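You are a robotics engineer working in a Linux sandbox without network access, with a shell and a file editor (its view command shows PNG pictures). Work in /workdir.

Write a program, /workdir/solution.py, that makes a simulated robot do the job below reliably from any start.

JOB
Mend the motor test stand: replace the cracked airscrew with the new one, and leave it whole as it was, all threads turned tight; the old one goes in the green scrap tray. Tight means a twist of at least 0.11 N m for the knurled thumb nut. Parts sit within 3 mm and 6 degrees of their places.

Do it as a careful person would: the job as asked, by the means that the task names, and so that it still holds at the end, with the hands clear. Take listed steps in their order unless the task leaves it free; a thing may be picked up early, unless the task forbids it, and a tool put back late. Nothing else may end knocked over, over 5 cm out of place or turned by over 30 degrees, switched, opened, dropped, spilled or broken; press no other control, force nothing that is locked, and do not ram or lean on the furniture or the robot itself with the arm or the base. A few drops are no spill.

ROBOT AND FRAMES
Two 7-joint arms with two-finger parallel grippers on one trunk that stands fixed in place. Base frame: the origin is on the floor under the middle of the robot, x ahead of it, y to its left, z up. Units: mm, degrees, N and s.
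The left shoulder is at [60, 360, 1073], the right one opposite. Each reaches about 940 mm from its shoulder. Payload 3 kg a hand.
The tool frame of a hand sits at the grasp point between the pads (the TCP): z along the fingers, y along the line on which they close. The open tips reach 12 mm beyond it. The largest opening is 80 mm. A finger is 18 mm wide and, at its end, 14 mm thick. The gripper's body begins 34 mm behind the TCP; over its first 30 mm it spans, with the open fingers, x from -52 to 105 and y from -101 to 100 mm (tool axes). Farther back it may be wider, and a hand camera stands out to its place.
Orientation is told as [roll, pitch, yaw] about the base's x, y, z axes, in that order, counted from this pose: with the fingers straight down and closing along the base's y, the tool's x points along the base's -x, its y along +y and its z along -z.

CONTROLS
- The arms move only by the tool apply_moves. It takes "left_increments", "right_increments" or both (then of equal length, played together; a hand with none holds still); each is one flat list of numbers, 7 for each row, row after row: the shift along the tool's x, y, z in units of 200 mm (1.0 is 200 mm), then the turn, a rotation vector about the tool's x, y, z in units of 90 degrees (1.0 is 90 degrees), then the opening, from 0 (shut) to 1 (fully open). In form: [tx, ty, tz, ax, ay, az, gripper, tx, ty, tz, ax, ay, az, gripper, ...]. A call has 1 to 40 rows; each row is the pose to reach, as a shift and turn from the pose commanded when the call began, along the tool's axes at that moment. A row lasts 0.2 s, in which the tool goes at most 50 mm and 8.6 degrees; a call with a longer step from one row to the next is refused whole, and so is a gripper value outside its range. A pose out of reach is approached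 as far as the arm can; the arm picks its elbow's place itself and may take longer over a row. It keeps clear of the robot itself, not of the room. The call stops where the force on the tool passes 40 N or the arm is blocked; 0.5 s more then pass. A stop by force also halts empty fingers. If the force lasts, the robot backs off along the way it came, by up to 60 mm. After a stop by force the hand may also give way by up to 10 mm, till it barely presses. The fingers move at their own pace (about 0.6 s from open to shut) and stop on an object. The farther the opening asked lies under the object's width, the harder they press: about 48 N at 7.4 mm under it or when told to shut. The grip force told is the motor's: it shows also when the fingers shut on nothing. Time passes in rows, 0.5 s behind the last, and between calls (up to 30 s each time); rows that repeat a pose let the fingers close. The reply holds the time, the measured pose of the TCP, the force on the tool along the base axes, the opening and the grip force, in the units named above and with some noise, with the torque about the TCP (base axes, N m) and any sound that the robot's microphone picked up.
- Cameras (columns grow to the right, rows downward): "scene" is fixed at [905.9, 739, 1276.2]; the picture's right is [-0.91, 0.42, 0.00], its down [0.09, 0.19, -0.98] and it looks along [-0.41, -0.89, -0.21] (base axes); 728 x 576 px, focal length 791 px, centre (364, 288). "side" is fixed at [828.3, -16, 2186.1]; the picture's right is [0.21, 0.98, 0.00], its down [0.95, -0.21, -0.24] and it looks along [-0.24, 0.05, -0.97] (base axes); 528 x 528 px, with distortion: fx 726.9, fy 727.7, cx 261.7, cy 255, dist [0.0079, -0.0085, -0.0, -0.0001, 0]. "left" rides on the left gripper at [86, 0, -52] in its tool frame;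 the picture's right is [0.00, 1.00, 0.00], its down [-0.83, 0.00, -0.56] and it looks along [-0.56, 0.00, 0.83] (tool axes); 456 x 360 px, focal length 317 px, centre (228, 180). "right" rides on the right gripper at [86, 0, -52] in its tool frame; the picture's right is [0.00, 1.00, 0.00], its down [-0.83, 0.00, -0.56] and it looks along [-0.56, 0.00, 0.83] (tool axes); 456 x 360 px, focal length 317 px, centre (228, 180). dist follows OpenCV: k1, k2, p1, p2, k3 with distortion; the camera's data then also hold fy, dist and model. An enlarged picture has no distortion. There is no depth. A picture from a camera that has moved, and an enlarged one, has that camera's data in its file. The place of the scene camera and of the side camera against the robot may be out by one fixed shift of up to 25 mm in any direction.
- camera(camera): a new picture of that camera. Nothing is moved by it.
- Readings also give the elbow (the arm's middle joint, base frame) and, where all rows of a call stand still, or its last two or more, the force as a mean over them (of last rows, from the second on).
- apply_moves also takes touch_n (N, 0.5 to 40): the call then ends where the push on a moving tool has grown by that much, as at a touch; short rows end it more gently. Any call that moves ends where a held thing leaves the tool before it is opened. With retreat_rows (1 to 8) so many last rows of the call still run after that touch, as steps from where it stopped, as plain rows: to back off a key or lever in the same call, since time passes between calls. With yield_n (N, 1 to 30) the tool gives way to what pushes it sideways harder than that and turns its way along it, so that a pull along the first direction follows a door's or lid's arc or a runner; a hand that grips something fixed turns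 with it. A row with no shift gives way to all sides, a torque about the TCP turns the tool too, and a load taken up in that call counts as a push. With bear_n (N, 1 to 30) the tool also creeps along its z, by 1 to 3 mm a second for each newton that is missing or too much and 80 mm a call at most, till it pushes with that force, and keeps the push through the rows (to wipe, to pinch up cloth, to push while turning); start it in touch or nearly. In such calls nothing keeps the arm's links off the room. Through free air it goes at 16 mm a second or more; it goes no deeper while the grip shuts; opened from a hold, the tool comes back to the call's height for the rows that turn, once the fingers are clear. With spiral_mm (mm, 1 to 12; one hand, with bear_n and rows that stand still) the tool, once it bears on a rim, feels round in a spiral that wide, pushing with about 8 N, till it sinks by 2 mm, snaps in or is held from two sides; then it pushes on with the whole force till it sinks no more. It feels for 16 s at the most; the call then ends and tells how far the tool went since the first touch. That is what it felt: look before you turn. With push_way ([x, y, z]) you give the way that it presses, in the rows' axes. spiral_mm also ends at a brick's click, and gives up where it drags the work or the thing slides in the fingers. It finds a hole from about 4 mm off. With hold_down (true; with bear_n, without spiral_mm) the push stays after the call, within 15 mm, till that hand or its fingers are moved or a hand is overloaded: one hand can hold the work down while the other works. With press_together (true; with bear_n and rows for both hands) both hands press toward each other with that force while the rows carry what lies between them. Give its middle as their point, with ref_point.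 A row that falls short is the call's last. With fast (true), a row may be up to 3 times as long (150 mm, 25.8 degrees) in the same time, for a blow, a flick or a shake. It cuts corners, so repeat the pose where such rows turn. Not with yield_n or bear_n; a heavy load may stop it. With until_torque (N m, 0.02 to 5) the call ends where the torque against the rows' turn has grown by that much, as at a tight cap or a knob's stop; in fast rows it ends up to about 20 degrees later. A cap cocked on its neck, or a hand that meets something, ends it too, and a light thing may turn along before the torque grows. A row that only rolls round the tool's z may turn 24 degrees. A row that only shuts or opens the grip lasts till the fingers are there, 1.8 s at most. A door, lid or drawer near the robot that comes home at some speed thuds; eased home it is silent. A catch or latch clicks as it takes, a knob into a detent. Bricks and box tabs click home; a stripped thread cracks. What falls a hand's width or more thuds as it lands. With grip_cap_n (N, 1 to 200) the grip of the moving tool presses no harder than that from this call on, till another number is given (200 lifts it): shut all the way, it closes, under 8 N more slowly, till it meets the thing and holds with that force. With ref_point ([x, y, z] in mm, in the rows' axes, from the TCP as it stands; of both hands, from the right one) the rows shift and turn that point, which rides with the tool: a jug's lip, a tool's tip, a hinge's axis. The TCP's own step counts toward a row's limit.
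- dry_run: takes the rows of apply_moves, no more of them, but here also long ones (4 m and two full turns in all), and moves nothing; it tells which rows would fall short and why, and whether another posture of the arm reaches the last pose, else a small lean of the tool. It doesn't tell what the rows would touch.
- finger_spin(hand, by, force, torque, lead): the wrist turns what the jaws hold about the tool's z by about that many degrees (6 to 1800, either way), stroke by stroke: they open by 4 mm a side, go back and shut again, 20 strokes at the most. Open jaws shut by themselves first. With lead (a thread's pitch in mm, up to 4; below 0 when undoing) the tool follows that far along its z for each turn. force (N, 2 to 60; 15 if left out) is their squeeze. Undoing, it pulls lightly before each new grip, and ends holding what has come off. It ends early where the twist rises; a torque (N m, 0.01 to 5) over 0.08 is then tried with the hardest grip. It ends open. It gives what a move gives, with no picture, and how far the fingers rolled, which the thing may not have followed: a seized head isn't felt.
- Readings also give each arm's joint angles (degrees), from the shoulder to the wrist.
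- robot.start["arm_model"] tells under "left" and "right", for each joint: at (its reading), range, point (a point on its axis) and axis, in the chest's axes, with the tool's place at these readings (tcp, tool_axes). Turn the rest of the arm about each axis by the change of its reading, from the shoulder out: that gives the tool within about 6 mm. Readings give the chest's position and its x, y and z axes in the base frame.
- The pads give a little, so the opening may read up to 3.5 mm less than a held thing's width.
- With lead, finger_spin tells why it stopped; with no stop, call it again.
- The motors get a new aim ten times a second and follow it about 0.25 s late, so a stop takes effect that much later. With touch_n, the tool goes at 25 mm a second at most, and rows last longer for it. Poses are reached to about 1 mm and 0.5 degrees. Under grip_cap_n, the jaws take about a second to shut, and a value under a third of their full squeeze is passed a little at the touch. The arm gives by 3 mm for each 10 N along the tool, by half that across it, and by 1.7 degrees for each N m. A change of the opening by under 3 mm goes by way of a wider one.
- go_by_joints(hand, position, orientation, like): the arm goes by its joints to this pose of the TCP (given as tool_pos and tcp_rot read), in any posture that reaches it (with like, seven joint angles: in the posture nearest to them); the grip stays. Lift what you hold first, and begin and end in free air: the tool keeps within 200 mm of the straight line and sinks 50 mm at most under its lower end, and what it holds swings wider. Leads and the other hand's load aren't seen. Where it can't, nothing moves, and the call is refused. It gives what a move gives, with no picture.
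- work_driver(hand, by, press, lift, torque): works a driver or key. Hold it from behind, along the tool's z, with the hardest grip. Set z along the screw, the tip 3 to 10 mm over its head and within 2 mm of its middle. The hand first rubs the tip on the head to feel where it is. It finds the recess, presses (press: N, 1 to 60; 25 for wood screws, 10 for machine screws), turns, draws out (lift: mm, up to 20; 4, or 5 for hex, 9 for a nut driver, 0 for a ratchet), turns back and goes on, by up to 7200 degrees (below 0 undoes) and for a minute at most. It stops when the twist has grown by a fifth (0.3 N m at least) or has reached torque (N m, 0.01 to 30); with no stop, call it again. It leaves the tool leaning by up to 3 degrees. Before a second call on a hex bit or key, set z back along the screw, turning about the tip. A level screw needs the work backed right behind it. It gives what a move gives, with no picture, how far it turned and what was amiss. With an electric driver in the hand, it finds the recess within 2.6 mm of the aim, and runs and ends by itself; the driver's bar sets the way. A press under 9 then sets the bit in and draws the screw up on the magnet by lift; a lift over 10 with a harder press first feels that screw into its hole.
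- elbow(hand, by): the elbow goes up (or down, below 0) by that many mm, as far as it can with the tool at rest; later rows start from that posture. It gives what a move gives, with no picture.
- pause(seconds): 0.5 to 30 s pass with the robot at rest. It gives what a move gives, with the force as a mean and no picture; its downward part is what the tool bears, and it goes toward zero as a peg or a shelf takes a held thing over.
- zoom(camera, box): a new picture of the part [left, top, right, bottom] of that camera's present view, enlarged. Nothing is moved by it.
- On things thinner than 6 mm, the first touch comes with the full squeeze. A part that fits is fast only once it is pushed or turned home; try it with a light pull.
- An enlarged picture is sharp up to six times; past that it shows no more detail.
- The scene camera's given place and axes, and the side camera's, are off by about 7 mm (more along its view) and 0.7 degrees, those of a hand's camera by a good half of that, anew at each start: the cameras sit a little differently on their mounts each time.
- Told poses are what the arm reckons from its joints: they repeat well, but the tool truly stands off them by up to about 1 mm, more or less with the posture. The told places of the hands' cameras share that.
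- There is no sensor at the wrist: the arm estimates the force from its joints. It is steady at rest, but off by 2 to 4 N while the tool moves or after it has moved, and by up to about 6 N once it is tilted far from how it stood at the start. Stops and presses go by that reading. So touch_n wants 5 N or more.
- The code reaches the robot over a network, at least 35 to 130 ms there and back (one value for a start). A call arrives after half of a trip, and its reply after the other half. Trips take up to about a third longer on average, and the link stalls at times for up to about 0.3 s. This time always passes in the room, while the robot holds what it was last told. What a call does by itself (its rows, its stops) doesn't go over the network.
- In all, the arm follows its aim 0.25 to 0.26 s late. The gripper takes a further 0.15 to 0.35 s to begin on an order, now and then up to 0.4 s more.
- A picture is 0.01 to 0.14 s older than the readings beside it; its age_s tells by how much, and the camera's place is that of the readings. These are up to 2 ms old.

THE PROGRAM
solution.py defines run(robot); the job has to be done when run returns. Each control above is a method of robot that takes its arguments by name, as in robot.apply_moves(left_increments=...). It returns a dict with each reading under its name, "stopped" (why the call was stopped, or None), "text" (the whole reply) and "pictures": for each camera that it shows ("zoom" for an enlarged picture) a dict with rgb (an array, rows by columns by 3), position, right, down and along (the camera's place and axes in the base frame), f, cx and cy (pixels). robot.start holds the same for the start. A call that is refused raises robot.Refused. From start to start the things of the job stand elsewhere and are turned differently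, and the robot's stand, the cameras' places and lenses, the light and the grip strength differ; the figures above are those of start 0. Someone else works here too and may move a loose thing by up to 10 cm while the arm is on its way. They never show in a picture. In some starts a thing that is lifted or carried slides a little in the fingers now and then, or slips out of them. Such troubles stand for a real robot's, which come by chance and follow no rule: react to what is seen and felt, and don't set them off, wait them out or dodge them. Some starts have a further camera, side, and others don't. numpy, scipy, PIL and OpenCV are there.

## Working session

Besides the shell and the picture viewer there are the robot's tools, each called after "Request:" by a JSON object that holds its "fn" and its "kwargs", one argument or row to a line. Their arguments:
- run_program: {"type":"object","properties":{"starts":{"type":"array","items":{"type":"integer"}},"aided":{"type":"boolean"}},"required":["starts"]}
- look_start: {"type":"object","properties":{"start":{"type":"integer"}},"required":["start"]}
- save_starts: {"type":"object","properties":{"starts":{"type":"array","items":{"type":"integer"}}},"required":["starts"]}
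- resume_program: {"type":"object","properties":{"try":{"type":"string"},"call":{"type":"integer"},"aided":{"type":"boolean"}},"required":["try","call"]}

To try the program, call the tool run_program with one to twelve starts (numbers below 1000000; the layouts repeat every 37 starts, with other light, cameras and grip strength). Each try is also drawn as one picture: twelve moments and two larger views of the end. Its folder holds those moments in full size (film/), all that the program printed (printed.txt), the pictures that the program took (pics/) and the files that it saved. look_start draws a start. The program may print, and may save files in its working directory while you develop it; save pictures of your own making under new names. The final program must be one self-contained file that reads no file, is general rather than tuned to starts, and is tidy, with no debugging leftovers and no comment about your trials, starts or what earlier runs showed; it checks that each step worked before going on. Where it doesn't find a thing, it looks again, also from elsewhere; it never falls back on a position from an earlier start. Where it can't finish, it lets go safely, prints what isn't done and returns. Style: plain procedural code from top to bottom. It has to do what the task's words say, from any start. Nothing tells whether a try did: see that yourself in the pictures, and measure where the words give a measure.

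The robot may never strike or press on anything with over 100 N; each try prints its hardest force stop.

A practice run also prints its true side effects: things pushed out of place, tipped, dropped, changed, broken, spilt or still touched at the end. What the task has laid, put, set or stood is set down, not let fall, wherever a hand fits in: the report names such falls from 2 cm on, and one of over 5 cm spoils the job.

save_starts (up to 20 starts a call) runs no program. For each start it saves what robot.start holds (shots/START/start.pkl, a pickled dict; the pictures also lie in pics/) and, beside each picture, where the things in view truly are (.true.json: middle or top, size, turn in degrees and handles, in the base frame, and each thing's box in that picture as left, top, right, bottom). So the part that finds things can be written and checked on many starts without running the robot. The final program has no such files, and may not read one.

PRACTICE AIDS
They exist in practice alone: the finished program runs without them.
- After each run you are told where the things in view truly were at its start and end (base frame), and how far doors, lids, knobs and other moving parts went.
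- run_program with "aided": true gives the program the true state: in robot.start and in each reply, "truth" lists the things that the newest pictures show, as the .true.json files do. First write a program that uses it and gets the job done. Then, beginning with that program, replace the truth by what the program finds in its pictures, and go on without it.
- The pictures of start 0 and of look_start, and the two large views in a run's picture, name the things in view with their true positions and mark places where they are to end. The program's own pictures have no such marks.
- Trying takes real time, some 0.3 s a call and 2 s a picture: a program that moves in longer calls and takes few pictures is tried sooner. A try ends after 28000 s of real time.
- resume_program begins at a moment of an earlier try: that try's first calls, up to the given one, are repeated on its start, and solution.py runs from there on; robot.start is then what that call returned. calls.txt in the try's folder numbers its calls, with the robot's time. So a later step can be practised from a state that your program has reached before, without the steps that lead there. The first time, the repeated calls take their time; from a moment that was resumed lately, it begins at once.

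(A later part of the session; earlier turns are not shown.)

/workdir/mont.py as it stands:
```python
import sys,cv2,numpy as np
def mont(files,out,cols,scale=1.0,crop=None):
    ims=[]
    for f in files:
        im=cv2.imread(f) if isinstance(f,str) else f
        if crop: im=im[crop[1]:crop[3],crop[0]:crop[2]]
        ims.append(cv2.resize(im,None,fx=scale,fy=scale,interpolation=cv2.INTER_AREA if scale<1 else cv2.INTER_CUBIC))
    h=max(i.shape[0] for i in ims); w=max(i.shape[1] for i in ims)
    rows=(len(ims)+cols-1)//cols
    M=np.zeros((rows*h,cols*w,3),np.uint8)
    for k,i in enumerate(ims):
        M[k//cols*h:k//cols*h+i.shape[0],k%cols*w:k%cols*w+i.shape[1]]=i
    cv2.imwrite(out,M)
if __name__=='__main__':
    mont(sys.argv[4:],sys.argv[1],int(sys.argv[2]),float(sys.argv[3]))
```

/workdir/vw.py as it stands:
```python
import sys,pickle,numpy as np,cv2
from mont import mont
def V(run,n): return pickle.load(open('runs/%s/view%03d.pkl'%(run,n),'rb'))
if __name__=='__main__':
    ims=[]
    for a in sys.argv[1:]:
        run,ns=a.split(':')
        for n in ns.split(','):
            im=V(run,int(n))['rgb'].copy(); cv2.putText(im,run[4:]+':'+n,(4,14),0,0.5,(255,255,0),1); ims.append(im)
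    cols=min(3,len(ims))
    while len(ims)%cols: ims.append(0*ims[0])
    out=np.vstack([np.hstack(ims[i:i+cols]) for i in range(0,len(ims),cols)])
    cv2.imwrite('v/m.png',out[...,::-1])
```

Request:
{"fn": "run_program", "kwargs": {
  "starts": [2,3,4,5,6,9,12,16,20,23,27,35],
  "aided": true
}}

```text
start 2: the program ran to its end; ended at 516 s after 170 calls; force stops 0; side effects: test cracked was dropped, not set down; picture: runs/013_start2/film.png
truly, at the start (base frame, mm): new airscrew middle [700.0, -80.0, 890.0], turned 0.0 degrees; spinner middle [710.0, 55.0, 998.0], turned -90.0 degrees; cracked airscrew middle [710.0, 55.0, 971.0], turned -65.0 degrees; green scrap tray top [742.0, -168.0, 872.0], turned -90.0 degrees; stick cell middle [635.0, 260.0, 906.0], turned -90.0 degrees; stick cell middle [635.0, 292.0, 906.0], turned 0.0 degrees; stick cell middle [635.0, 324.0, 906.0], turned -90.0 degrees; scrap tray middle [742.0, -168.0, 880.0], turned -90.0 degrees; stick cell middle [635.0, 356.0, 906.0], turned 90.0 degrees; stick cell middle [635.0, 388.0, 906.0], turned 0.0 degrees
truly, at the end (base frame, mm): new airscrew middle [675.0, -29.0, 873.0], turned -24.0 degrees; knurled thumb nut middle [732.0, 100.0, 885.0], turned -28.0 degrees; spinner middle [826.0, 66.0, 880.0], turned 161.0 degrees; cracked airscrew middle [745.0, -176.0, 877.0], turned -4.0 degrees; green scrap tray top [742.0, -168.0, 872.0], turned -90.0 degrees; stick cell middle [635.0, 420.0, 906.0], turned -90.0 degrees; stick cell middle [635.0, 388.0, 906.0], turned 0.0 degrees; field pack plug middle [635.0, 456.0, 900.0], turned -90.0 degrees; stick cell middle [635.0, 356.0, 906.0], turned 90.0 degrees; balance plug middle [635.0, 490.0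, 897.0], turned -90.0 degrees; stick cell middle [635.0, 324.0, 906.0], turned -90.0 degrees; balance lead middle [636.0, 538.0, 894.0]; stick cell middle [635.0, 292.0, 906.0], turned 0.0 degrees; field pack lead middle [668.0, 486.0, 903.0]; stick cell middle [635.0, 260.0, 906.0], turned -90.0 degrees; field pack middle [765.0, 555.0, 882.0], turned 180.0 degrees
truly, parts that move: fume fan switch turns from -12 (shut) to 12 (open) degrees: -12 at the start, -12 to -12 on the way, -12 at the end
spinner row 4 at [  0   0 151] -> (array([  0,   0, 131]), -90.0, 'tilt', 0) v 13 17
spinner row 3 at [  1   0 151] -> (array([  0,   0, 131]), -91.0, 'tilt', 0) v 19 23
spinner row 7 at [ 34  68 151] -> (array([116,  11,  12]), 161.0, 'tilt', 105) v 25 29
thumb n row 13 at [ 24  49 155] -> (array([22, 45, 17]), -28.0, 'tilt', 0) v 31 35
cracked row 17 at [  33 -221  152] -> (array([  35, -231,    9]), -4.0, 'tilt', 0) v 37 41
new air row 17 at [ -1 -15 151] -> (array([-35, -84,   5]), -24.0, 'tilt', 180) v 43 47
t 516.2 real 659 views 47

start 3: the program ran to its end; ended at 400 s after 101 calls; force stops 0; side effects: none; picture: runs/013_start3/film.png
truly, at the start (base frame, mm): new airscrew middle [600.0, -30.0, 890.0], turned 0.0 degrees; spinner middle [610.0, 105.0, 998.0], turned -90.0 degrees; cracked airscrew middle [610.0, 105.0, 971.0], turned -65.0 degrees; green scrap tray top [630.0, -102.0, 872.0], turned -89.0 degrees; stick cell middle [535.0, 310.0, 906.0], turned -90.0 degrees; stick cell middle [535.0, 342.0, 906.0], turned 0.0 degrees; stick cell middle [535.0, 374.0, 906.0], turned -90.0 degrees; stick cell middle [535.0, 406.0, 906.0], turned 90.0 degrees; stick cell middle [535.0, 438.0, 906.0], turned 0.0 degrees;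 scrap tray middle [630.0, -102.0, 880.0], turned -89.0 degrees; stick cell middle [535.0, 470.0, 906.0], turned -90.0 degrees; field pack plug middle [535.0, 506.0, 900.0], turned -90.0 degrees; field pack lead middle [568.0, 536.0, 903.0]; brass wool ball middle [770.0, 110.0, 888.0], turned -90.0 degrees; speed controller board middle [790.0, 290.0, 882.0], turned -90.0 degrees
truly, at the end (base frame, mm): new airscrew middle [600.0, -30.0, 890.0], turned 0.0 degrees; knurled thumb nut middle [632.0, 151.0, 885.0], turned -30.0 degrees; spinner middle [679.0, 220.0, 886.0], turned -135.0 degrees; cracked airscrew middle [610.0, 105.0, 971.0], turned -65.0 degrees; green scrap tray top [630.0, -102.0, 872.0], turned -89.0 degrees; stick cell middle [535.0, 438.0, 906.0], turned 0.0 degrees; stick cell middle [535.0, 406.0, 906.0], turned 90.0 degrees; stick cell middle [535.0, 374.0, 906.0], turned -90.0 degrees; stick cell middle [535.0, 342.0, 906.0], turned 0.0 degrees; scrap tray middle [630.0, -102.0, 880.0], turned -89.0 degrees; stick cell middle [535.0, 310.0, 906.0], turned -90.0 degrees; brass wool ball middle [770.0, 110.0, 888.0], turned -90.0 degrees; field pack lead middle [568.0, 536.0, 903.0]; balance lead middle [536.0, 588.0, 894.0]; soldering iron middle [849.0, 110.0, 907.0], turned -90.0 degrees; soldering iron stand middle [835.0, 110.0, 889.0], turned -90.0 degrees
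truly, parts that move: temperature dial turns from 0 (shut) to 240 (open) degrees: 0 at the start, 0 to 0 on the way, 0 at the end; pitch stick turns from 0 (shut) to 27 (open) degrees: -0 at the start, -0 to -0 on the way, -0 at the end; soldering station switch turns from -12 (shut) to 12 (open) degrees: -12 at the start, -12 to -12 on the way, -12 at the end; fume fan switch turns from -12 (shut) to 12 (open) degrees: -12 at the start, -12 to -12 on the way, -12 at the end
spinner row 19 at [ 60 120  50] -> (array([ 69, 115,  18]), -135.0, 'tilt', 0) v 13 17
thumb n row 15 at [ 28  56 156] -> (array([22, 46, 17]), -30.0, 'tilt', 0) v 19 23
failed no hand can take the cracked airscrew from where it lies
t 400.1 real 522 views 32

start 4: the program ran to its end; ended at 601 s after 170 calls; force stops 0; side effects: test cracked was dropped, not set down; picture: runs/013_start4/film.png
truly, at the start (base frame, mm): new airscrew middle [600.0, -80.0, 890.0], turned 0.0 degrees; spinner middle [610.0, 55.0, 998.0], turned -90.0 degrees; cracked airscrew middle [610.0, 55.0, 971.0], turned -65.0 degrees; green scrap tray top [706.0, -169.0, 872.0], turned -81.0 degrees; stick cell middle [535.0, 260.0, 906.0], turned -90.0 degrees; stick cell middle [535.0, 292.0, 906.0], turned 0.0 degrees; stick cell middle [535.0, 324.0, 906.0], turned -90.0 degrees; stick cell middle [535.0, 356.0, 906.0], turned 90.0 degrees; scrap tray middle [706.0, -169.0, 880.0], turned -81.0 degrees; stick cell middle [535.0, 388.0, 906.0], turned 0.0 degrees; stick cell middle [535.0, 420.0, 906.0], turned -90.0 degrees; field pack plug middle [535.0, 456.0, 900.0], turned -90.0 degrees; speed controller board middle [790.0, 240.0, 882.0], turned -90.0 degrees; field pack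 lead middle [568.0, 486.0, 903.0]; brass wool ball middle [770.0, 60.0, 888.0], turned -90.0 degrees; balance plug middle [535.0, 490.0, 897.0], turned -90.0 degrees
truly, at the end (base frame, mm): 
truly, parts that move: temperature dial turns from 0 (shut) to 240 (open) degrees: 0 at the start, 0 to 0 on the way, 0 at the end; fan rotor turns from 0 (shut) to 360 (open) degrees: 0 at the start, 0 to 0 on the way, 0 at the end; fume fan switch turns from -12 (shut) to 12 (open) degrees: -12 at the start, -12 to -12 on the way, -12 at the end
spinner row 3 at [  0   0 151] -> (array([  0,   0, 131]), -90.0, 'tilt', 0) v 13 17
spinner row 11 at [ 60 120 151] -> (array([46, 95, 18]), -124.0, 'tilt', 0) v 19 23
thumb n row 3 at [  0   2 159] -> (array([  0,   0, 122]), 32.0, 'tilt', 0) v 25 29
thumb n row 22 at [ 45  92 153] -> (array([18, 65, 10]), 180.0, 'tilt', 90) v 31 35
cracked row 14 at [  85 -204  151] -> (array([  78, -114,    5]), -35.0, 'tilt', 180) v 37 41
new air row 19 at [  0   0 151] -> None v 43 47
t 600.9 real 781 views 47

start 5: the program ran to its end; ended at 416 s after 111 calls; force stops 0; side effects: none; picture: runs/013_start5/film.png
truly, at the start (base frame, mm): new airscrew middle [650.0, -130.0, 890.0], turned 0.0 degrees; spinner middle [660.0, 5.0, 998.0], turned -90.0 degrees; cracked airscrew middle [660.0, 5.0, 971.0], turned -65.0 degrees; green scrap tray top [642.0, -232.0, 872.0], turned -95.0 degrees; scrap tray middle [642.0, -232.0, 880.0], turned -95.0 degrees; stick cell middle [585.0, 210.0, 906.0], turned -90.0 degrees; stick cell middle [585.0, 242.0, 906.0], turned 0.0 degrees; stick cell middle [585.0, 274.0, 906.0], turned -90.0 degrees
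truly, at the end (base frame, mm): new airscrew middle [650.0, -130.0, 890.0], turned 0.0 degrees; knurled thumb nut middle [902.0, 58.0, 878.0], turned -154.0 degrees; spinner middle [709.0, 116.0, 886.0], turned -153.0 degrees; cracked airscrew middle [660.0, 5.0, 971.0], turned -47.0 degrees; green scrap tray top [642.0, -232.0, 872.0], turned -95.0 degrees; scrap tray middle [642.0, -232.0, 880.0], turned -95.0 degrees; stick cell middle [585.0, 338.0, 906.0], turned 0.0 degrees; stick cell middle [585.0, 306.0, 906.0], turned 90.0 degrees; brass wool ball middle [820.0, 10.0, 888.0], turned -90.0 degrees; stick cell middle [585.0, 274.0, 906.0], turned -90.0 degrees; stick cell middle [585.0, 242.0, 906.0], turned 0.0 degrees; soldering iron middle [899.0, 10.0, 907.0], turned -90.0 degrees; fan rotor middle [1019.0, -180.0, 956.0], turned to 0.0 degrees (shut 0.0, open 360.0); soldering iron stand middle [885.0, 10.0, 889.0], turned -90.0 degrees; fume fan switch middle [975.0, -225.0, 892.0], turned to -12.0 degrees (shut -12.0, open 12.0); fume fan middle [1009.0, -180.0, 946.0], turned -90.0 degrees
truly, parts that move: temperature dial turns from 0 (shut) to 240 (open) degrees: 0 at the start, 0 to 0 on the way, 0 at the end; fan rotor turns from 0 (shut) to 360 (open) degrees: 0 at the start, 0 to 0 on the way, 0 at the end; fume fan switch turns from -12 (shut) to 12 (open) degrees: -12 at the start, -12 to -12 on the way, -12 at the end; soldering station switch turns from -12 (shut) to 12 (open) degrees: -12 at the start, -12 to -12 on the way, -12 at the end
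spinner row 18 at [ 50 110  49] -> (array([ 49, 111,  18]), -153.0, 'tilt', 0) v 13 17
thumb n row 10 at [ 13  28 159] -> (array([242,  53,  10]), -154.0, 'tilt', 90) v 19 23
failed no hand can take the cracked airscrew from where it lies
t 416.0 real 585 views 35

start 6: the program ran to its end; ended at 444 s after 135 calls; force stops 0; side effects: none; picture: runs/013_start6/film.png
truly, at the start (base frame, mm): new airscrew middle [700.0, 70.0, 890.0], turned 0.0 degrees; spinner middle [710.0, 205.0, 998.0], turned -90.0 degrees; cracked airscrew middle [710.0, 205.0, 971.0], turned -65.0 degrees; green scrap tray top [705.0, -41.0, 872.0], turned -93.0 degrees; stick cell middle [635.0, 410.0, 906.0], turned -90.0 degrees; stick cell middle [635.0, 442.0, 906.0], turned 0.0 degrees; scrap tray middle [705.0, -41.0, 880.0], turned -93.0 degrees; stick cell middle [635.0, 474.0, 906.0], turned -90.0 degrees; stick cell middle [635.0, 506.0, 906.0], turned 90.0 degrees
truly, at the end (base frame, mm): new airscrew middle [700.0, 70.0, 890.0], turned 0.0 degrees; knurled thumb nut middle [751.0, 296.0, 875.0], turned -103.0 degrees; spinner middle [766.0, 319.0, 886.0], turned -130.0 degrees; cracked airscrew middle [710.0, 204.0, 971.0], turned -66.0 degrees; green scrap tray top [705.0, -41.0, 872.0], turned -93.0 degrees; brass wool ball middle [870.0, 210.0, 888.0], turned -90.0 degrees; stick cell middle [635.0, 410.0, 906.0], turned -90.0 degrees; stick cell middle [635.0, 442.0, 906.0], turned 0.0 degrees; soldering iron stand middle [935.0, 210.0, 889.0], turned -90.0 degrees; scrap tray middle [705.0, -41.0, 880.0], turned -93.0 degrees; soldering iron middle [949.0, 210.0, 907.0], turned -90.0 degrees; solder reel middle [950.0, 295.0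, 880.0], turned -90.0 degrees; speed controller board middle [890.0, 390.0, 882.0], turned -90.0 degrees; stick cell middle [635.0, 474.0, 906.0], turned -90.0 degrees; stick cell middle [635.0, 506.0, 906.0], turned 90.0 degrees; stick cell middle [635.0, 538.0, 906.0], turned 0.0 degrees
truly, parts that move: fume fan switch turns from -12 (shut) to 12 (open) degrees: -12 at the start, -12 to -12 on the way, -12 at the end
spinner row 12 at [ 60 120 151] -> (array([ 55, 112,  18]), -133.0, 'tilt', 0) v 13 17
thumb n row 27 at [ 44  89 153] -> (array([41, 91,  7]), -103.0, 'tilt', 0) v 19 23
cracked row 5 at [ -1   0 138] -> (array([  0,   0, 103]), -66.0, 'tilt', 0) v 25 29
cracked row 8 at [  0   1 151] -> (array([  0,   0, 103]), -66.0, 'tilt', 0) v 31 35
cracked row 7 at [ -1   0 151] -> (array([  0,  -1, 103]), -66.0, 'tilt', 0) v 37 41
failed no hand can take the new airscrew from where it lies
t 444.2 real 598 views 41

start 9: the program ran to its end; ended at 543 s after 167 calls; force stops 0; side effects: test cracked was dropped, not set down; picture: runs/013_start9/film.png
truly, at the start (base frame, mm): new airscrew middle [700.0, 20.0, 890.0], turned 0.0 degrees; spinner middle [710.0, 155.0, 998.0], turned -90.0 degrees; cracked airscrew middle [710.0, 155.0, 971.0], turned -65.0 degrees; green scrap tray top [730.0, -68.0, 872.0], turned -97.0 degrees; stick cell middle [635.0, 360.0, 906.0], turned -90.0 degrees; stick cell middle [635.0, 392.0, 906.0], turned 0.0 degrees; stick cell middle [635.0, 424.0, 906.0], turned -90.0 degrees; stick cell middle [635.0, 456.0, 906.0], turned 90.0 degrees; stick cell middle [635.0, 488.0, 906.0], turned 0.0 degrees; stick cell middle [635.0, 520.0, 906.0], turned -90.0 degrees; scrap tray middle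 [730.0, -68.0, 880.0], turned -97.0 degrees; field pack plug middle [635.0, 556.0, 900.0], turned -90.0 degrees; balance plug middle [635.0, 590.0, 897.0], turned -90.0 degrees; field pack lead middle [668.0, 586.0, 903.0]
truly, at the end (base frame, mm): new airscrew middle [701.0, 20.0, 892.0], turned 0.0 degrees; knurled thumb nut middle [739.0, 216.0, 875.0], turned -47.0 degrees; spinner middle [776.0, 288.0, 886.0], turned -138.0 degrees; cracked airscrew middle [752.0, 37.0, 882.0], turned -123.0 degrees; green scrap tray top [730.0, -68.0, 872.0], turned -97.0 degrees; brass wool ball middle [870.0, 160.0, 888.0], turned -90.0 degrees; scrap tray middle [730.0, -68.0, 880.0], turned -97.0 degrees; soldering iron middle [949.0, 160.0, 907.0], turned -90.0 degrees; soldering iron stand middle [935.0, 160.0, 889.0], turned -90.0 degrees; solder reel middle [950.0, 245.0, 880.0], turned -90.0 degrees; fan rotor middle [1069.0, -30.0, 956.0], turned to 0.0 degrees (shut 0.0, open 360.0); fume fan middle [1059.0, -30.0, 946.0], turned -90.0 degrees; stick cell middle [635.0, 360.0, 906.0], turned -90.0 degrees; speed controller board middle [890.0, 340.0, 882.0], turned -90.0 degrees; stick cell middle [635.0, 392.0, 906.0], turned 0.0 degrees; stick cell middle [635.0, 424.0, 906.0], turned -90.0 degrees
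truly, parts that move: fan rotor turns from 0 (shut) to 360 (open) degrees: 0 at the start, 0 to 0 on the way, 0 at the end; fume fan switch turns from -12 (shut) to 12 (open) degrees: -12 at the start, -12 to -12 on the way, -12 at the end
spinner row 13 at [ 60 120 151] -> (array([ 66, 134,  18]), -138.0, 'tilt', 0) v 13 17
thumb n row 19 at [ 35  72 154] -> (array([29, 62,  7]), -47.0, 'tilt', 0) v 19 23
cracked row 4 at [  0   0 138] -> (array([  0,   1, 103]), -64.0, 'tilt', 0) v 25 29
cracked row 17 at [  14 -154  151] -> (array([  42, -117,   14]), -123.0, 'tilt', 10) v 31 35
failed the new airscrew is not to be found
t 542.6 real 697 views 52

start 12: the program ran to its end; ended at 513 s after 169 calls; force stops 0; side effects: test cracked was dropped, not set down; picture: runs/013_start12/film.png
truly, at the start (base frame, mm): new airscrew middle [600.0, 70.0, 890.0], turned 0.0 degrees; spinner middle [610.0, 205.0, 998.0], turned -90.0 degrees; cracked airscrew middle [610.0, 205.0, 971.0], turned -65.0 degrees; green scrap tray top [562.0, -16.0, 872.0], turned 93.0 degrees; stick cell middle [535.0, 410.0, 906.0], turned -90.0 degrees; stick cell middle [535.0, 442.0, 906.0], turned 0.0 degrees; stick cell middle [535.0, 474.0, 906.0], turned -90.0 degrees; stick cell middle [535.0, 506.0, 906.0], turned 90.0 degrees; scrap tray middle [562.0, -16.0, 880.0], turned 93.0 degrees; brass wool ball middle [770.0, 210.0, 888.0], turned -90.0 degrees; stick cell middle [535.0, 538.0, 906.0], turned 0.0 degrees; stick cell middle [535.0, 570.0, 906.0], turned -90.0 degrees; speed controller board middle [790.0, 390.0, 882.0], turned -90.0 degrees; solder reel middle [850.0, 295.0, 880.0], turned -90.0 degrees; soldering iron middle [849.0,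 210.0, 907.0], turned -90.0 degrees; field pack plug middle [535.0, 606.0, 900.0], turned -90.0 degrees
truly, at the end (base frame, mm): new airscrew middle [641.0, 241.0, 901.0], turned -26.0 degrees; knurled thumb nut middle [633.0, 244.0, 885.0], turned -20.0 degrees; spinner middle [670.0, 325.0, 886.0], turned -135.0 degrees; cracked airscrew middle [655.0, -337.0, 9.0], turned -37.0 degrees; green scrap tray top [562.0, -16.0, 872.0], turned 93.0 degrees; stick cell middle [535.0, 442.0, 906.0], turned 0.0 degrees; stick cell middle [535.0, 410.0, 906.0], turned -90.0 degrees; stick cell middle [535.0, 474.0, 906.0], turned -90.0 degrees; stick cell middle [535.0, 506.0, 906.0], turned 90.0 degrees; stick cell middle [535.0, 538.0, 906.0], turned 0.0 degrees; stick cell middle [535.0, 570.0, 906.0], turned -90.0 degrees; field pack plug middle [535.0, 606.0, 900.0], turned -90.0 degrees; balance plug middle [535.0, 640.0, 897.0], turned -90.0 degrees; field pack lead middle [568.0, 636.0, 903.0]; balance lead middle [536.0, 688.0, 894.0]; nut driver middle [755.0, 520.0, 877.0], turned 180.0 degrees
truly, parts that move: temperature dial turns from 0 (shut) to 240 (open) degrees: 0 at the start, 0 to 0 on the way, 0 at the end; soldering station switch turns from -12 (shut) to 12 (open) degrees: -12 at the start, -12 to -12 on the way, -12 at the end; fan rotor turns from 0 (shut) to 360 (open) degrees: 0 at the start, 0 to 0 on the way, 0 at the end; fume fan switch turns from -12 (shut) to 12 (open) degrees: -12 at the start, -12 to -12 on the way, -12 at the end
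spinner row 15 at [ 60 119  49] -> (array([ 60, 120,  19]), -135.0, 'tilt', 0) v 13 17
thumb n row 14 at [ 25  51 156] -> (array([23, 39, 18]), -20.0, 'tilt', 0) v 19 23
cracked row 3 at [  0   2 137] -> (array([  0,   0, 104]), -65.0, 'tilt', 0) v 25 29
cracked row 3 at [  0   1 137] -> (array([  0,   0, 104]), -65.0, 'tilt', 0) v 31 35
cracked row 21 at [ -49 -221  151] -> (array([  45, -542, -858]), -37.0, 'tilt', 0) v 37 41
new air row 23 at [  0   0 151] -> (array([31, 36, 34]), -26.0, 'tilt', 90) v 45 49
t 513.2 real 683 views 49

start 16: the program ran to its end; ended at 423 s after 123 calls; force stops 0; side effects: test cracked was dropped, not set down; picture: runs/013_start16/film.png
truly, at the start (base frame, mm): new airscrew middle [650.0, 20.0, 890.0], turned 0.0 degrees; spinner middle [660.0, 155.0, 998.0], turned -90.0 degrees; cracked airscrew middle [660.0, 155.0, 971.0], turned -65.0 degrees; green scrap tray top [641.0, -76.0, 872.0], turned -91.0 degrees; stick cell middle [585.0, 360.0, 906.0], turned -90.0 degrees; stick cell middle [585.0, 392.0, 906.0], turned 0.0 degrees; stick cell middle [585.0, 424.0, 906.0], turned -90.0 degrees; scrap tray middle [641.0, -76.0, 880.0], turned -91.0 degrees; stick cell middle [585.0, 456.0, 906.0], turned 90.0 degrees; stick cell middle [585.0, 488.0, 906.0], turned 0.0 degrees; stick cell middle [585.0, 520.0, 906.0], turned -90.0 degrees
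truly, at the end (base frame, mm): new airscrew middle [660.0, 155.0, 971.0], turned -73.0 degrees; knurled thumb nut middle [631.0, 326.0, 878.0], turned 180.0 degrees; spinner middle [715.0, 268.0, 886.0], turned -156.0 degrees; cracked airscrew middle [646.0, -64.0, 877.0], turned -174.0 degrees; green scrap tray top [641.0, -76.0, 872.0], turned -91.0 degrees; stick cell middle [585.0, 424.0, 906.0], turned -90.0 degrees; stick cell middle [585.0, 456.0, 906.0], turned 90.0 degrees; stick cell middle [585.0, 392.0, 906.0], turned 0.0 degrees; stick cell middle [585.0, 488.0, 906.0], turned 0.0 degrees; stick cell middle [585.0, 360.0, 906.0], turned -90.0 degrees; stick cell middle [585.0, 520.0, 906.0], turned -90.0 degrees; field pack plug middle [585.0, 556.0, 900.0], turned -90.0 degrees; balance plug middle [585.0, 590.0, 897.0], turned -90.0 degrees; field pack lead middle [618.0, 586.0, 903.0]; balance lead middle [586.0, 638.0, 894.0]; field pack middle [715.0, 655.0, 882.0], turned 180.0 degrees
truly, parts that move: fan rotor turns from 0 (shut) to 360 (open) degrees: 0 at the start, 0 to 0 on the way, 0 at the end; fume fan switch turns from -12 (shut) to 12 (open) degrees: -12 at the start, -12 to -12 on the way, -12 at the end
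spinner row 14 at [ 50 110 151] -> (array([ 52, 114,  19]), -153.0, 'tilt', 0) v 13 17
thumb n row 7 at [  7  15 158] -> (array([-29, 171,  11]), 180.0, 'tilt', 90) v 19 23
cracked row 23 at [ -14 -231  150] -> (array([ -14, -219,   10]), -174.0, 'tilt', 0) v 25 29
new air row 22 at [  0   0 151] -> (array([  0,   0, 104]), -73.0, 'tilt', 0) v 31 35
t 423.0 real 575 views 35

start 20: the program ran to its end; ended at 453 s after 134 calls; force stops 0; side effects: test cracked was dropped, not set down; picture: runs/013_start20/film.png
truly, at the start (base frame, mm): new airscrew middle [650.0, -130.0, 890.0], turned 0.0 degrees; spinner middle [660.0, 5.0, 998.0], turned -90.0 degrees; cracked airscrew middle [660.0, 5.0, 971.0], turned -65.0 degrees; green scrap tray top [648.0, -219.0, 872.0], turned -88.0 degrees; stick cell middle [585.0, 210.0, 906.0], turned -90.0 degrees; stick cell middle [585.0, 242.0, 906.0], turned 0.0 degrees; stick cell middle [585.0, 274.0, 906.0], turned -90.0 degrees; scrap tray middle [648.0, -219.0, 880.0], turned -88.0 degrees; stick cell middle [585.0, 306.0, 906.0], turned 90.0 degrees
truly, at the end (base frame, mm): new airscrew middle [650.0, -131.0, 890.0], turned -12.0 degrees; knurled thumb nut middle [687.0, 150.0, 878.0], turned 3.0 degrees; spinner middle [739.0, 135.0, 886.0], turned -23.0 degrees; cracked airscrew middle [646.0, -220.0, 877.0], turned 3.0 degrees; green scrap tray top [648.0, -219.0, 872.0], turned -88.0 degrees; field pack plug middle [585.0, 406.0, 900.0], turned -90.0 degrees; stick cell middle [585.0, 370.0, 906.0], turned -90.0 degrees; balance plug middle [585.0, 440.0, 897.0], turned -90.0 degrees; stick cell middle [585.0, 338.0, 906.0], turned 0.0 degrees; balance lead middle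 [586.0, 488.0, 894.0]; field pack lead middle [618.0, 436.0, 903.0]; stick cell middle [585.0, 306.0, 906.0], turned 90.0 degrees; stick cell middle [585.0, 274.0, 906.0], turned -90.0 degrees; stick cell middle [585.0, 242.0, 906.0], turned 0.0 degrees; stick cell middle [585.0, 210.0, 906.0], turned -90.0 degrees; field pack middle [715.0, 505.0, 882.0], turned 180.0 degrees
truly, parts that move: temperature dial turns from 0 (shut) to 240 (open) degrees: 0 at the start, 0 to 0 on the way, 0 at the end; soldering station switch turns from -12 (shut) to 12 (open) degrees: -12 at the start, -12 to -12 on the way, -12 at the end; fume fan switch turns from -12 (shut) to 12 (open) degrees: -12 at the start, -12 to -12 on the way, -12 at the end; fan rotor turns from 0 (shut) to 360 (open) degrees: 0 at the start, 0 to 0 on the way, 0 at the end
spinner row 18 at [ 61 110  50] -> (array([ 79, 129,  18]), -23.0, 'tilt', 0) v 13 17
thumb n row 17 at [ 33  62 155] -> (array([ 27, 144,  10]), 3.0, 'tilt', 90) v 19 23
cracked row 21 at [ -14 -226   69] -> (array([ -14, -226,    9]), 3.0, 'tilt', 0) v 25 29
new air row 7 at [ -10 -135  132] -> (array([ -10, -137,   22]), -12.0, 'tilt', 0) v 32 36
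t 452.9 real 575 views 36

start 23: the program ran to its end; ended at 601 s after 138 calls; force stops 0; side effects: test cracked was dropped, not set down; picture: runs/013_start23/film.png
truly, at the start (base frame, mm): new airscrew middle [650.0, -30.0, 890.0], turned 0.0 degrees; spinner middle [660.0, 105.0, 998.0], turned -90.0 degrees; cracked airscrew middle [660.0, 105.0, 971.0], turned -65.0 degrees; green scrap tray top [639.0, -124.0, 872.0], turned 104.0 degrees; stick cell middle [585.0, 310.0, 906.0], turned -90.0 degrees; stick cell middle [585.0, 342.0, 906.0], turned 0.0 degrees; stick cell middle [585.0, 374.0, 906.0], turned -90.0 degrees; scrap tray middle [639.0, -124.0, 880.0], turned 104.0 degrees; stick cell middle [585.0, 406.0, 906.0], turned 90.0 degrees; stick cell middle [585.0, 438.0, 906.0], turned 0.0 degrees; stick cell middle [585.0, 470.0, 906.0], turned -90.0 degrees; brass wool ball middle [820.0, 110.0, 888.0], turned -90.0 degrees; field pack plug middle [585.0, 506.0, 900.0], turned -90.0 degrees; speed controller board middle [840.0, 290.0, 882.0], turned -90.0 degrees; field pack lead middle [618.0, 536.0, 903.0]
truly, at the end (base frame, mm): new airscrew middle [660.0, 2.0, 877.0], turned -7.0 degrees; knurled thumb nut middle [710.0, 202.0, 875.0], turned -37.0 degrees; spinner middle [861.0, 230.0, 880.0], turned -35.0 degrees; cracked airscrew middle [611.0, 29.0, 874.0], turned -8.0 degrees; green scrap tray top [639.0, -124.0, 872.0], turned 104.0 degrees; scrap tray middle [639.0, -124.0, 880.0], turned 104.0 degrees; brass wool ball middle [820.0, 110.0, 888.0], turned -90.0 degrees; soldering iron middle [899.0, 110.0, 907.0], turned -90.0 degrees; soldering iron stand middle [885.0, 110.0, 889.0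], turned -90.0 degrees; fan rotor middle [1019.0, -80.0, 956.0], turned to 0.0 degrees (shut 0.0, open 360.0); fume fan switch middle [975.0, -125.0, 892.0], turned to -12.0 degrees (shut -12.0, open 12.0); fume fan middle [1009.0, -80.0, 946.0], turned -90.0 degrees; solder reel middle [900.0, 195.0, 880.0], turned -90.0 degrees; stick cell middle [585.0, 310.0, 906.0], turned -90.0 degrees; speed controller board middle [840.0, 290.0, 882.0], turned -90.0 degrees; stick cell middle [585.0, 342.0, 906.0], turned 0.0 degrees
truly, parts that move: temperature dial turns from 0 (shut) to 240 (open) degrees: 0 at the start, 0 to 0 on the way, 0 at the end; soldering station switch turns from -12 (shut) to 12 (open) degrees: -12 at the start, -12 to -12 on the way, -12 at the end; pitch stick turns from 0 (shut) to 27 (open) degrees: -0 at the start, -0 to -0 on the way, -0 at the end; fan rotor turns from 0 (shut) to 360 (open) degrees: 0 at the start, 0 to 0 on the way, 0 at the end; fume fan switch turns from -12 (shut) to 12 (open) degrees: -12 at the start, -12 to -12 on the way, -12 at the end
spinner row 15 at [ 60 120  70] -> (array([201, 125,  13]), -35.0, 'tilt', 119) v 13 17
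thumb n row 3 at [  0   0 159] -> (array([  0,   0, 123]), 42.0, 'tilt', 0) v 19 23
thumb n row 26 at [ 48  96 155] -> (array([50, 97,  8]), -37.0, 'tilt', 0) v 25 29
cracked row 12 at [  -9 -115  151] -> (array([-49, -76,   7]), -8.0, 'tilt', 4) v 31 35
failed no hand can take the new airscrew from where it lies
t 600.8 real 783 views 40

start 27: the program ran to its end; ended at 411 s after 122 calls; force stops 0; side effects: test cracked was dropped, not set down; picture: runs/013_start27/film.png
truly, at the start (base frame, mm): new airscrew middle [650.0, 20.0, 890.0], turned 0.0 degrees; spinner middle [660.0, 155.0, 998.0], turned -90.0 degrees; cracked airscrew middle [660.0, 155.0, 971.0], turned -65.0 degrees; green scrap tray top [637.0, -74.0, 872.0], turned -105.0 degrees; scrap tray middle [637.0, -74.0, 880.0], turned -105.0 degrees; stick cell middle [585.0, 360.0, 906.0], turned -90.0 degrees; stick cell middle [585.0, 392.0, 906.0], turned 0.0 degrees
truly, at the end (base frame, mm): new airscrew middle [623.0, 85.0, 874.0], turned -27.0 degrees; knurled thumb nut middle [689.0, 218.0, 875.0], turned -73.0 degrees; spinner middle [712.0, 304.0, 880.0], turned 12.0 degrees; cracked airscrew middle [623.0, 66.0, 874.0], turned -179.0 degrees; green scrap tray top [637.0, -74.0, 872.0], turned -105.0 degrees; stick cell middle [585.0, 424.0, 906.0], turned -90.0 degrees; stick cell middle [585.0, 456.0, 906.0], turned 90.0 degrees; stick cell middle [585.0, 392.0, 906.0], turned 0.0 degrees; stick cell middle [585.0, 360.0, 906.0], turned -90.0 degrees; balance lead middle [586.0, 638.0, 894.0]; field pack middle [715.0, 655.0, 882.0], turned 180.0 degrees; nut driver middle [805.0, 470.0, 877.0], turned 180.0 degrees
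truly, parts that move: temperature dial turns from 0 (shut) to 240 (open) degrees: 0 at the start, 0 to 0 on the way, 0 at the end; fume fan switch turns from -12 (shut) to 12 (open) degrees: -12 at the start, -12 to -12 on the way, -12 at the end; fan rotor turns from 0 (shut) to 360 (open) degrees: 0 at the start, 0 to 0 on the way, 0 at the end; top steel drawer cabinet drawer slides from 0 (shut) to 315 (open) mm: 0 at the start, 0 to 0 on the way, 0 at the end
spinner row 10 at [ 40  85 150] -> (array([ 52, 149,  13]), 12.0, 'tilt', 105) v 13 17
thumb n row 21 at [ 32  71 154] -> (array([29, 63,  8]), -73.0, 'tilt', 0) v 19 23
cracked row 16 at [ -16 -139  151] -> (array([-37, -84,   6]), -176.0, 'tilt', 0) v 25 29
new air row 18 at [ -2 -13 151] -> (array([-37, -70,   7]), -27.0, 'tilt', 177) v 31 35
t 410.9 real 529 views 35

start 35: the program ran to its end; ended at 470 s after 147 calls; force stops 0; side effects: test cracked was dropped, not set down; picture: runs/013_start35/film.png
truly, at the start (base frame, mm): new airscrew middle [650.0, -30.0, 890.0], turned 0.0 degrees; spinner middle [660.0, 105.0, 998.0], turned -90.0 degrees; cracked airscrew middle [660.0, 105.0, 971.0], turned -65.0 degrees; green scrap tray top [637.0, -146.0, 872.0], turned -86.0 degrees; stick cell middle [585.0, 310.0, 906.0], turned -90.0 degrees; stick cell middle [585.0, 342.0, 906.0], turned 0.0 degrees; stick cell middle [585.0, 374.0, 906.0], turned -90.0 degrees; stick cell middle [585.0, 406.0, 906.0], turned 90.0 degrees; stick cell middle [585.0, 438.0, 906.0], turned 0.0 degrees; scrap tray middle [637.0, -146.0, 880.0], turned -86.0 degrees; stick cell middle [585.0, 470.0, 906.0], turned -90.0 degrees
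truly, at the end (base frame, mm): new airscrew middle [660.0, 105.0, 971.0], turned -64.0 degrees; knurled thumb nut middle [730.0, 194.0, 875.0], turned 34.0 degrees; spinner middle [695.0, 275.0, 880.0], turned 96.0 degrees; cracked airscrew middle [642.0, -128.0, 894.0], turned 139.0 degrees; green scrap tray top [637.0, -146.0, 872.0], turned -86.0 degrees; stick cell middle [585.0, 438.0, 906.0], turned 0.0 degrees; stick cell middle [585.0, 406.0, 906.0], turned 90.0 degrees; stick cell middle [585.0, 470.0, 906.0], turned -90.0 degrees; stick cell middle [585.0, 374.0, 906.0], turned -90.0 degrees; stick cell middle [585.0, 342.0, 906.0], turned 0.0 degrees; field pack plug middle [585.0, 506.0, 900.0], turned -90.0 degrees; stick cell middle [585.0, 310.0, 906.0], turned -90.0 degrees; balance plug middle [585.0, 540.0, 897.0], turned -90.0 degrees; field pack lead middle [618.0, 536.0, 903.0]; balance lead middle [586.0, 588.0, 894.0]; field pack middle [715.0, 605.0, 882.0], turned 180.0 degrees
truly, parts that move: temperature dial turns from 0 (shut) to 240 (open) degrees: 0 at the start, 0 to 0 on the way, 0 at the end; fan rotor turns from 0 (shut) to 360 (open) degrees: 0 at the start, 0 to 0 on the way, 0 at the end; fume fan switch turns from -12 (shut) to 12 (open) degrees: -12 at the start, -12 to -12 on the way, -12 at the end
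spinner row 8 at [ 49 100 151] -> (array([ 45, 109,  12]), 104.0, 'tilt', 107) v 13 17
thumb n row 28 at [ 56 112 152] -> (array([70, 89,  7]), 34.0, 'tilt', 0) v 19 23
cracked row 3 at [ -1   1 137] -> (array([  0,   0, 103]), -65.0, 'tilt', 0) v 25 29
cracked row 21 at [ -25 -252  151] -> (array([ -18, -233,   26]), 139.0, 'tilt', 14) v 31 35
new air row 23 at [  0   0 151] -> (array([  0,   0, 103]), -64.0, 'tilt', 0) v 39 43
t 469.9 real 602 views 43
```

```bash
cd /workdir && python3 vw.py 013_start2:28,34,46 013_start4:34,40 013_start5:22 013_start9:34 013_start23:16 013_start12:48 013_start35:34 013_start16:22 013_start27:16 && python3 -c "
import cv2; im=cv2.imread('v/m.png'); cv2.imwrite('v/m.png',im)"
```

```text
(no output)
```

View /workdir/v/m.png

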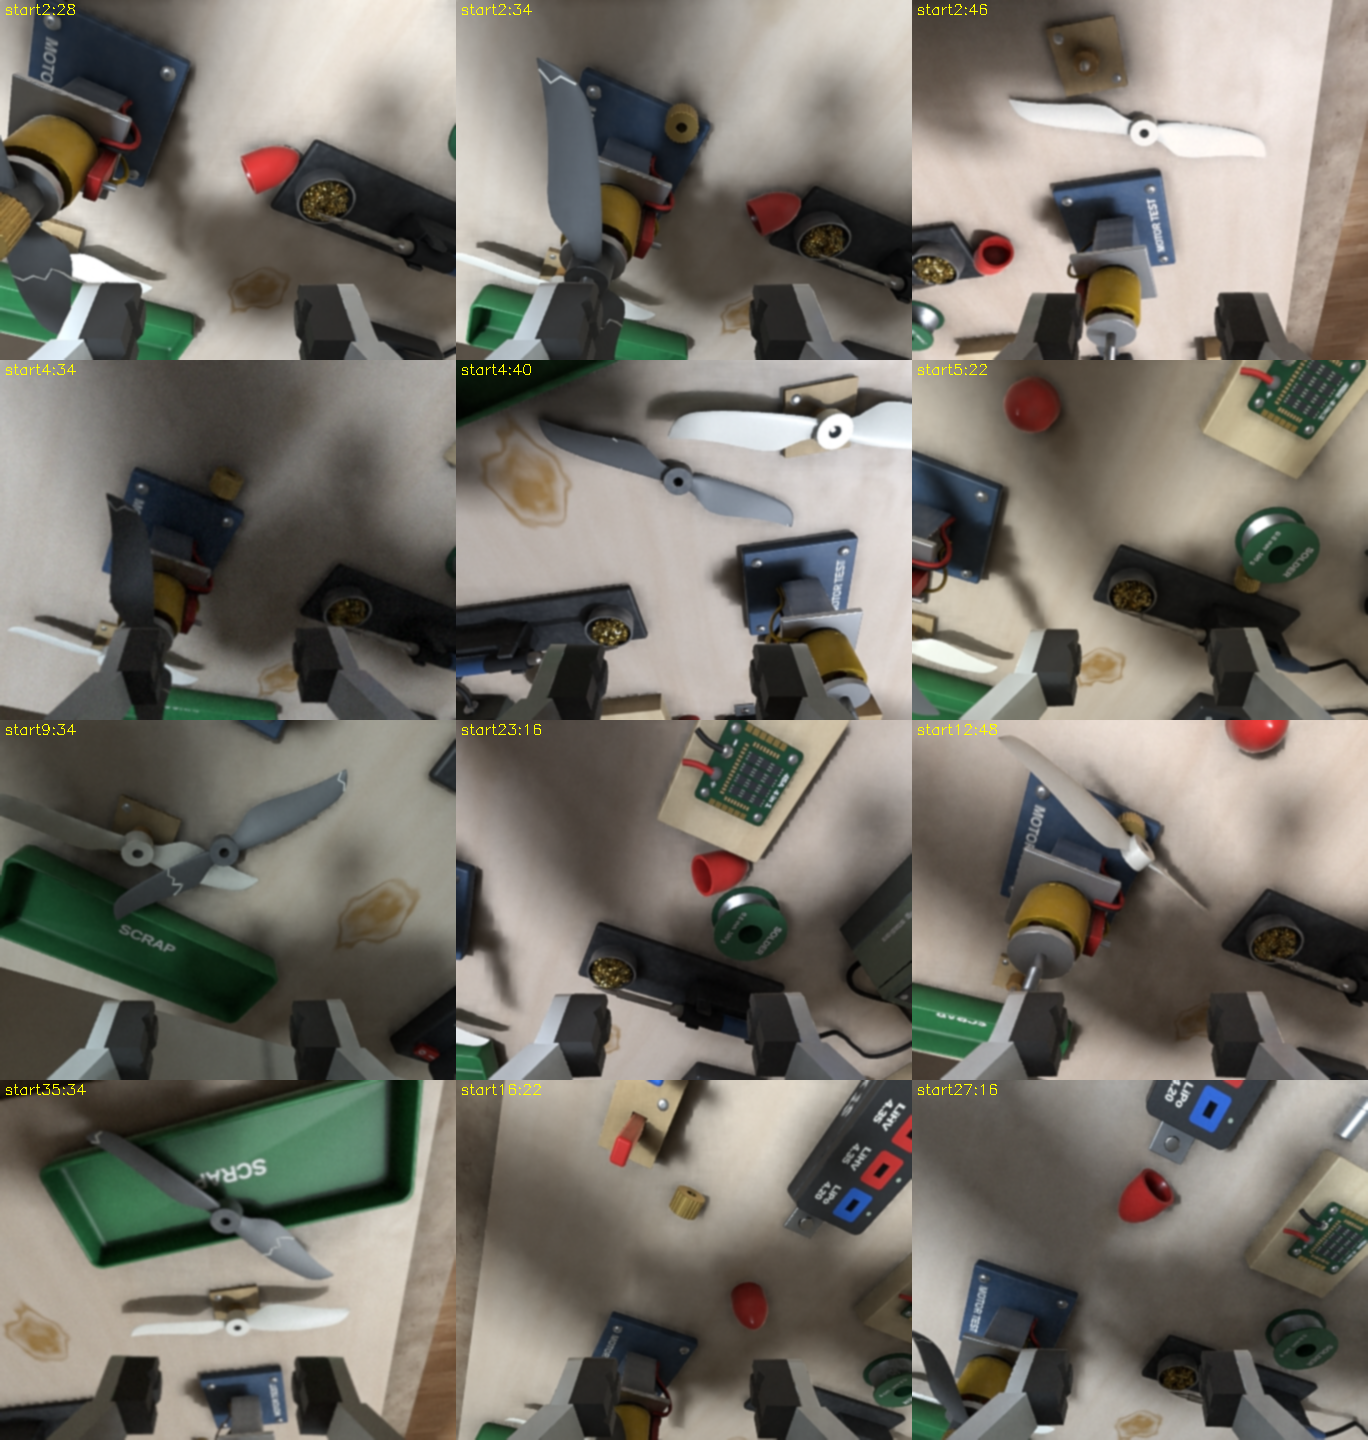

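```bash
cd /workdir && cp prog.py prog_v1.py && wc -l prog.py && sed -n '/^# -* moving/,/^# -* choosing/p' prog.py | head -5
```

```text
1010 prog.py
# ---------------------------------------------------------------- moving

def pose(hand):
    roll, pitch, yaw = job.reply[hand + '_tcp_rot']
    return np.array(job.reply[hand + '_tool_pos'], float), tool_rotation(yaw, pitch, roll)
```

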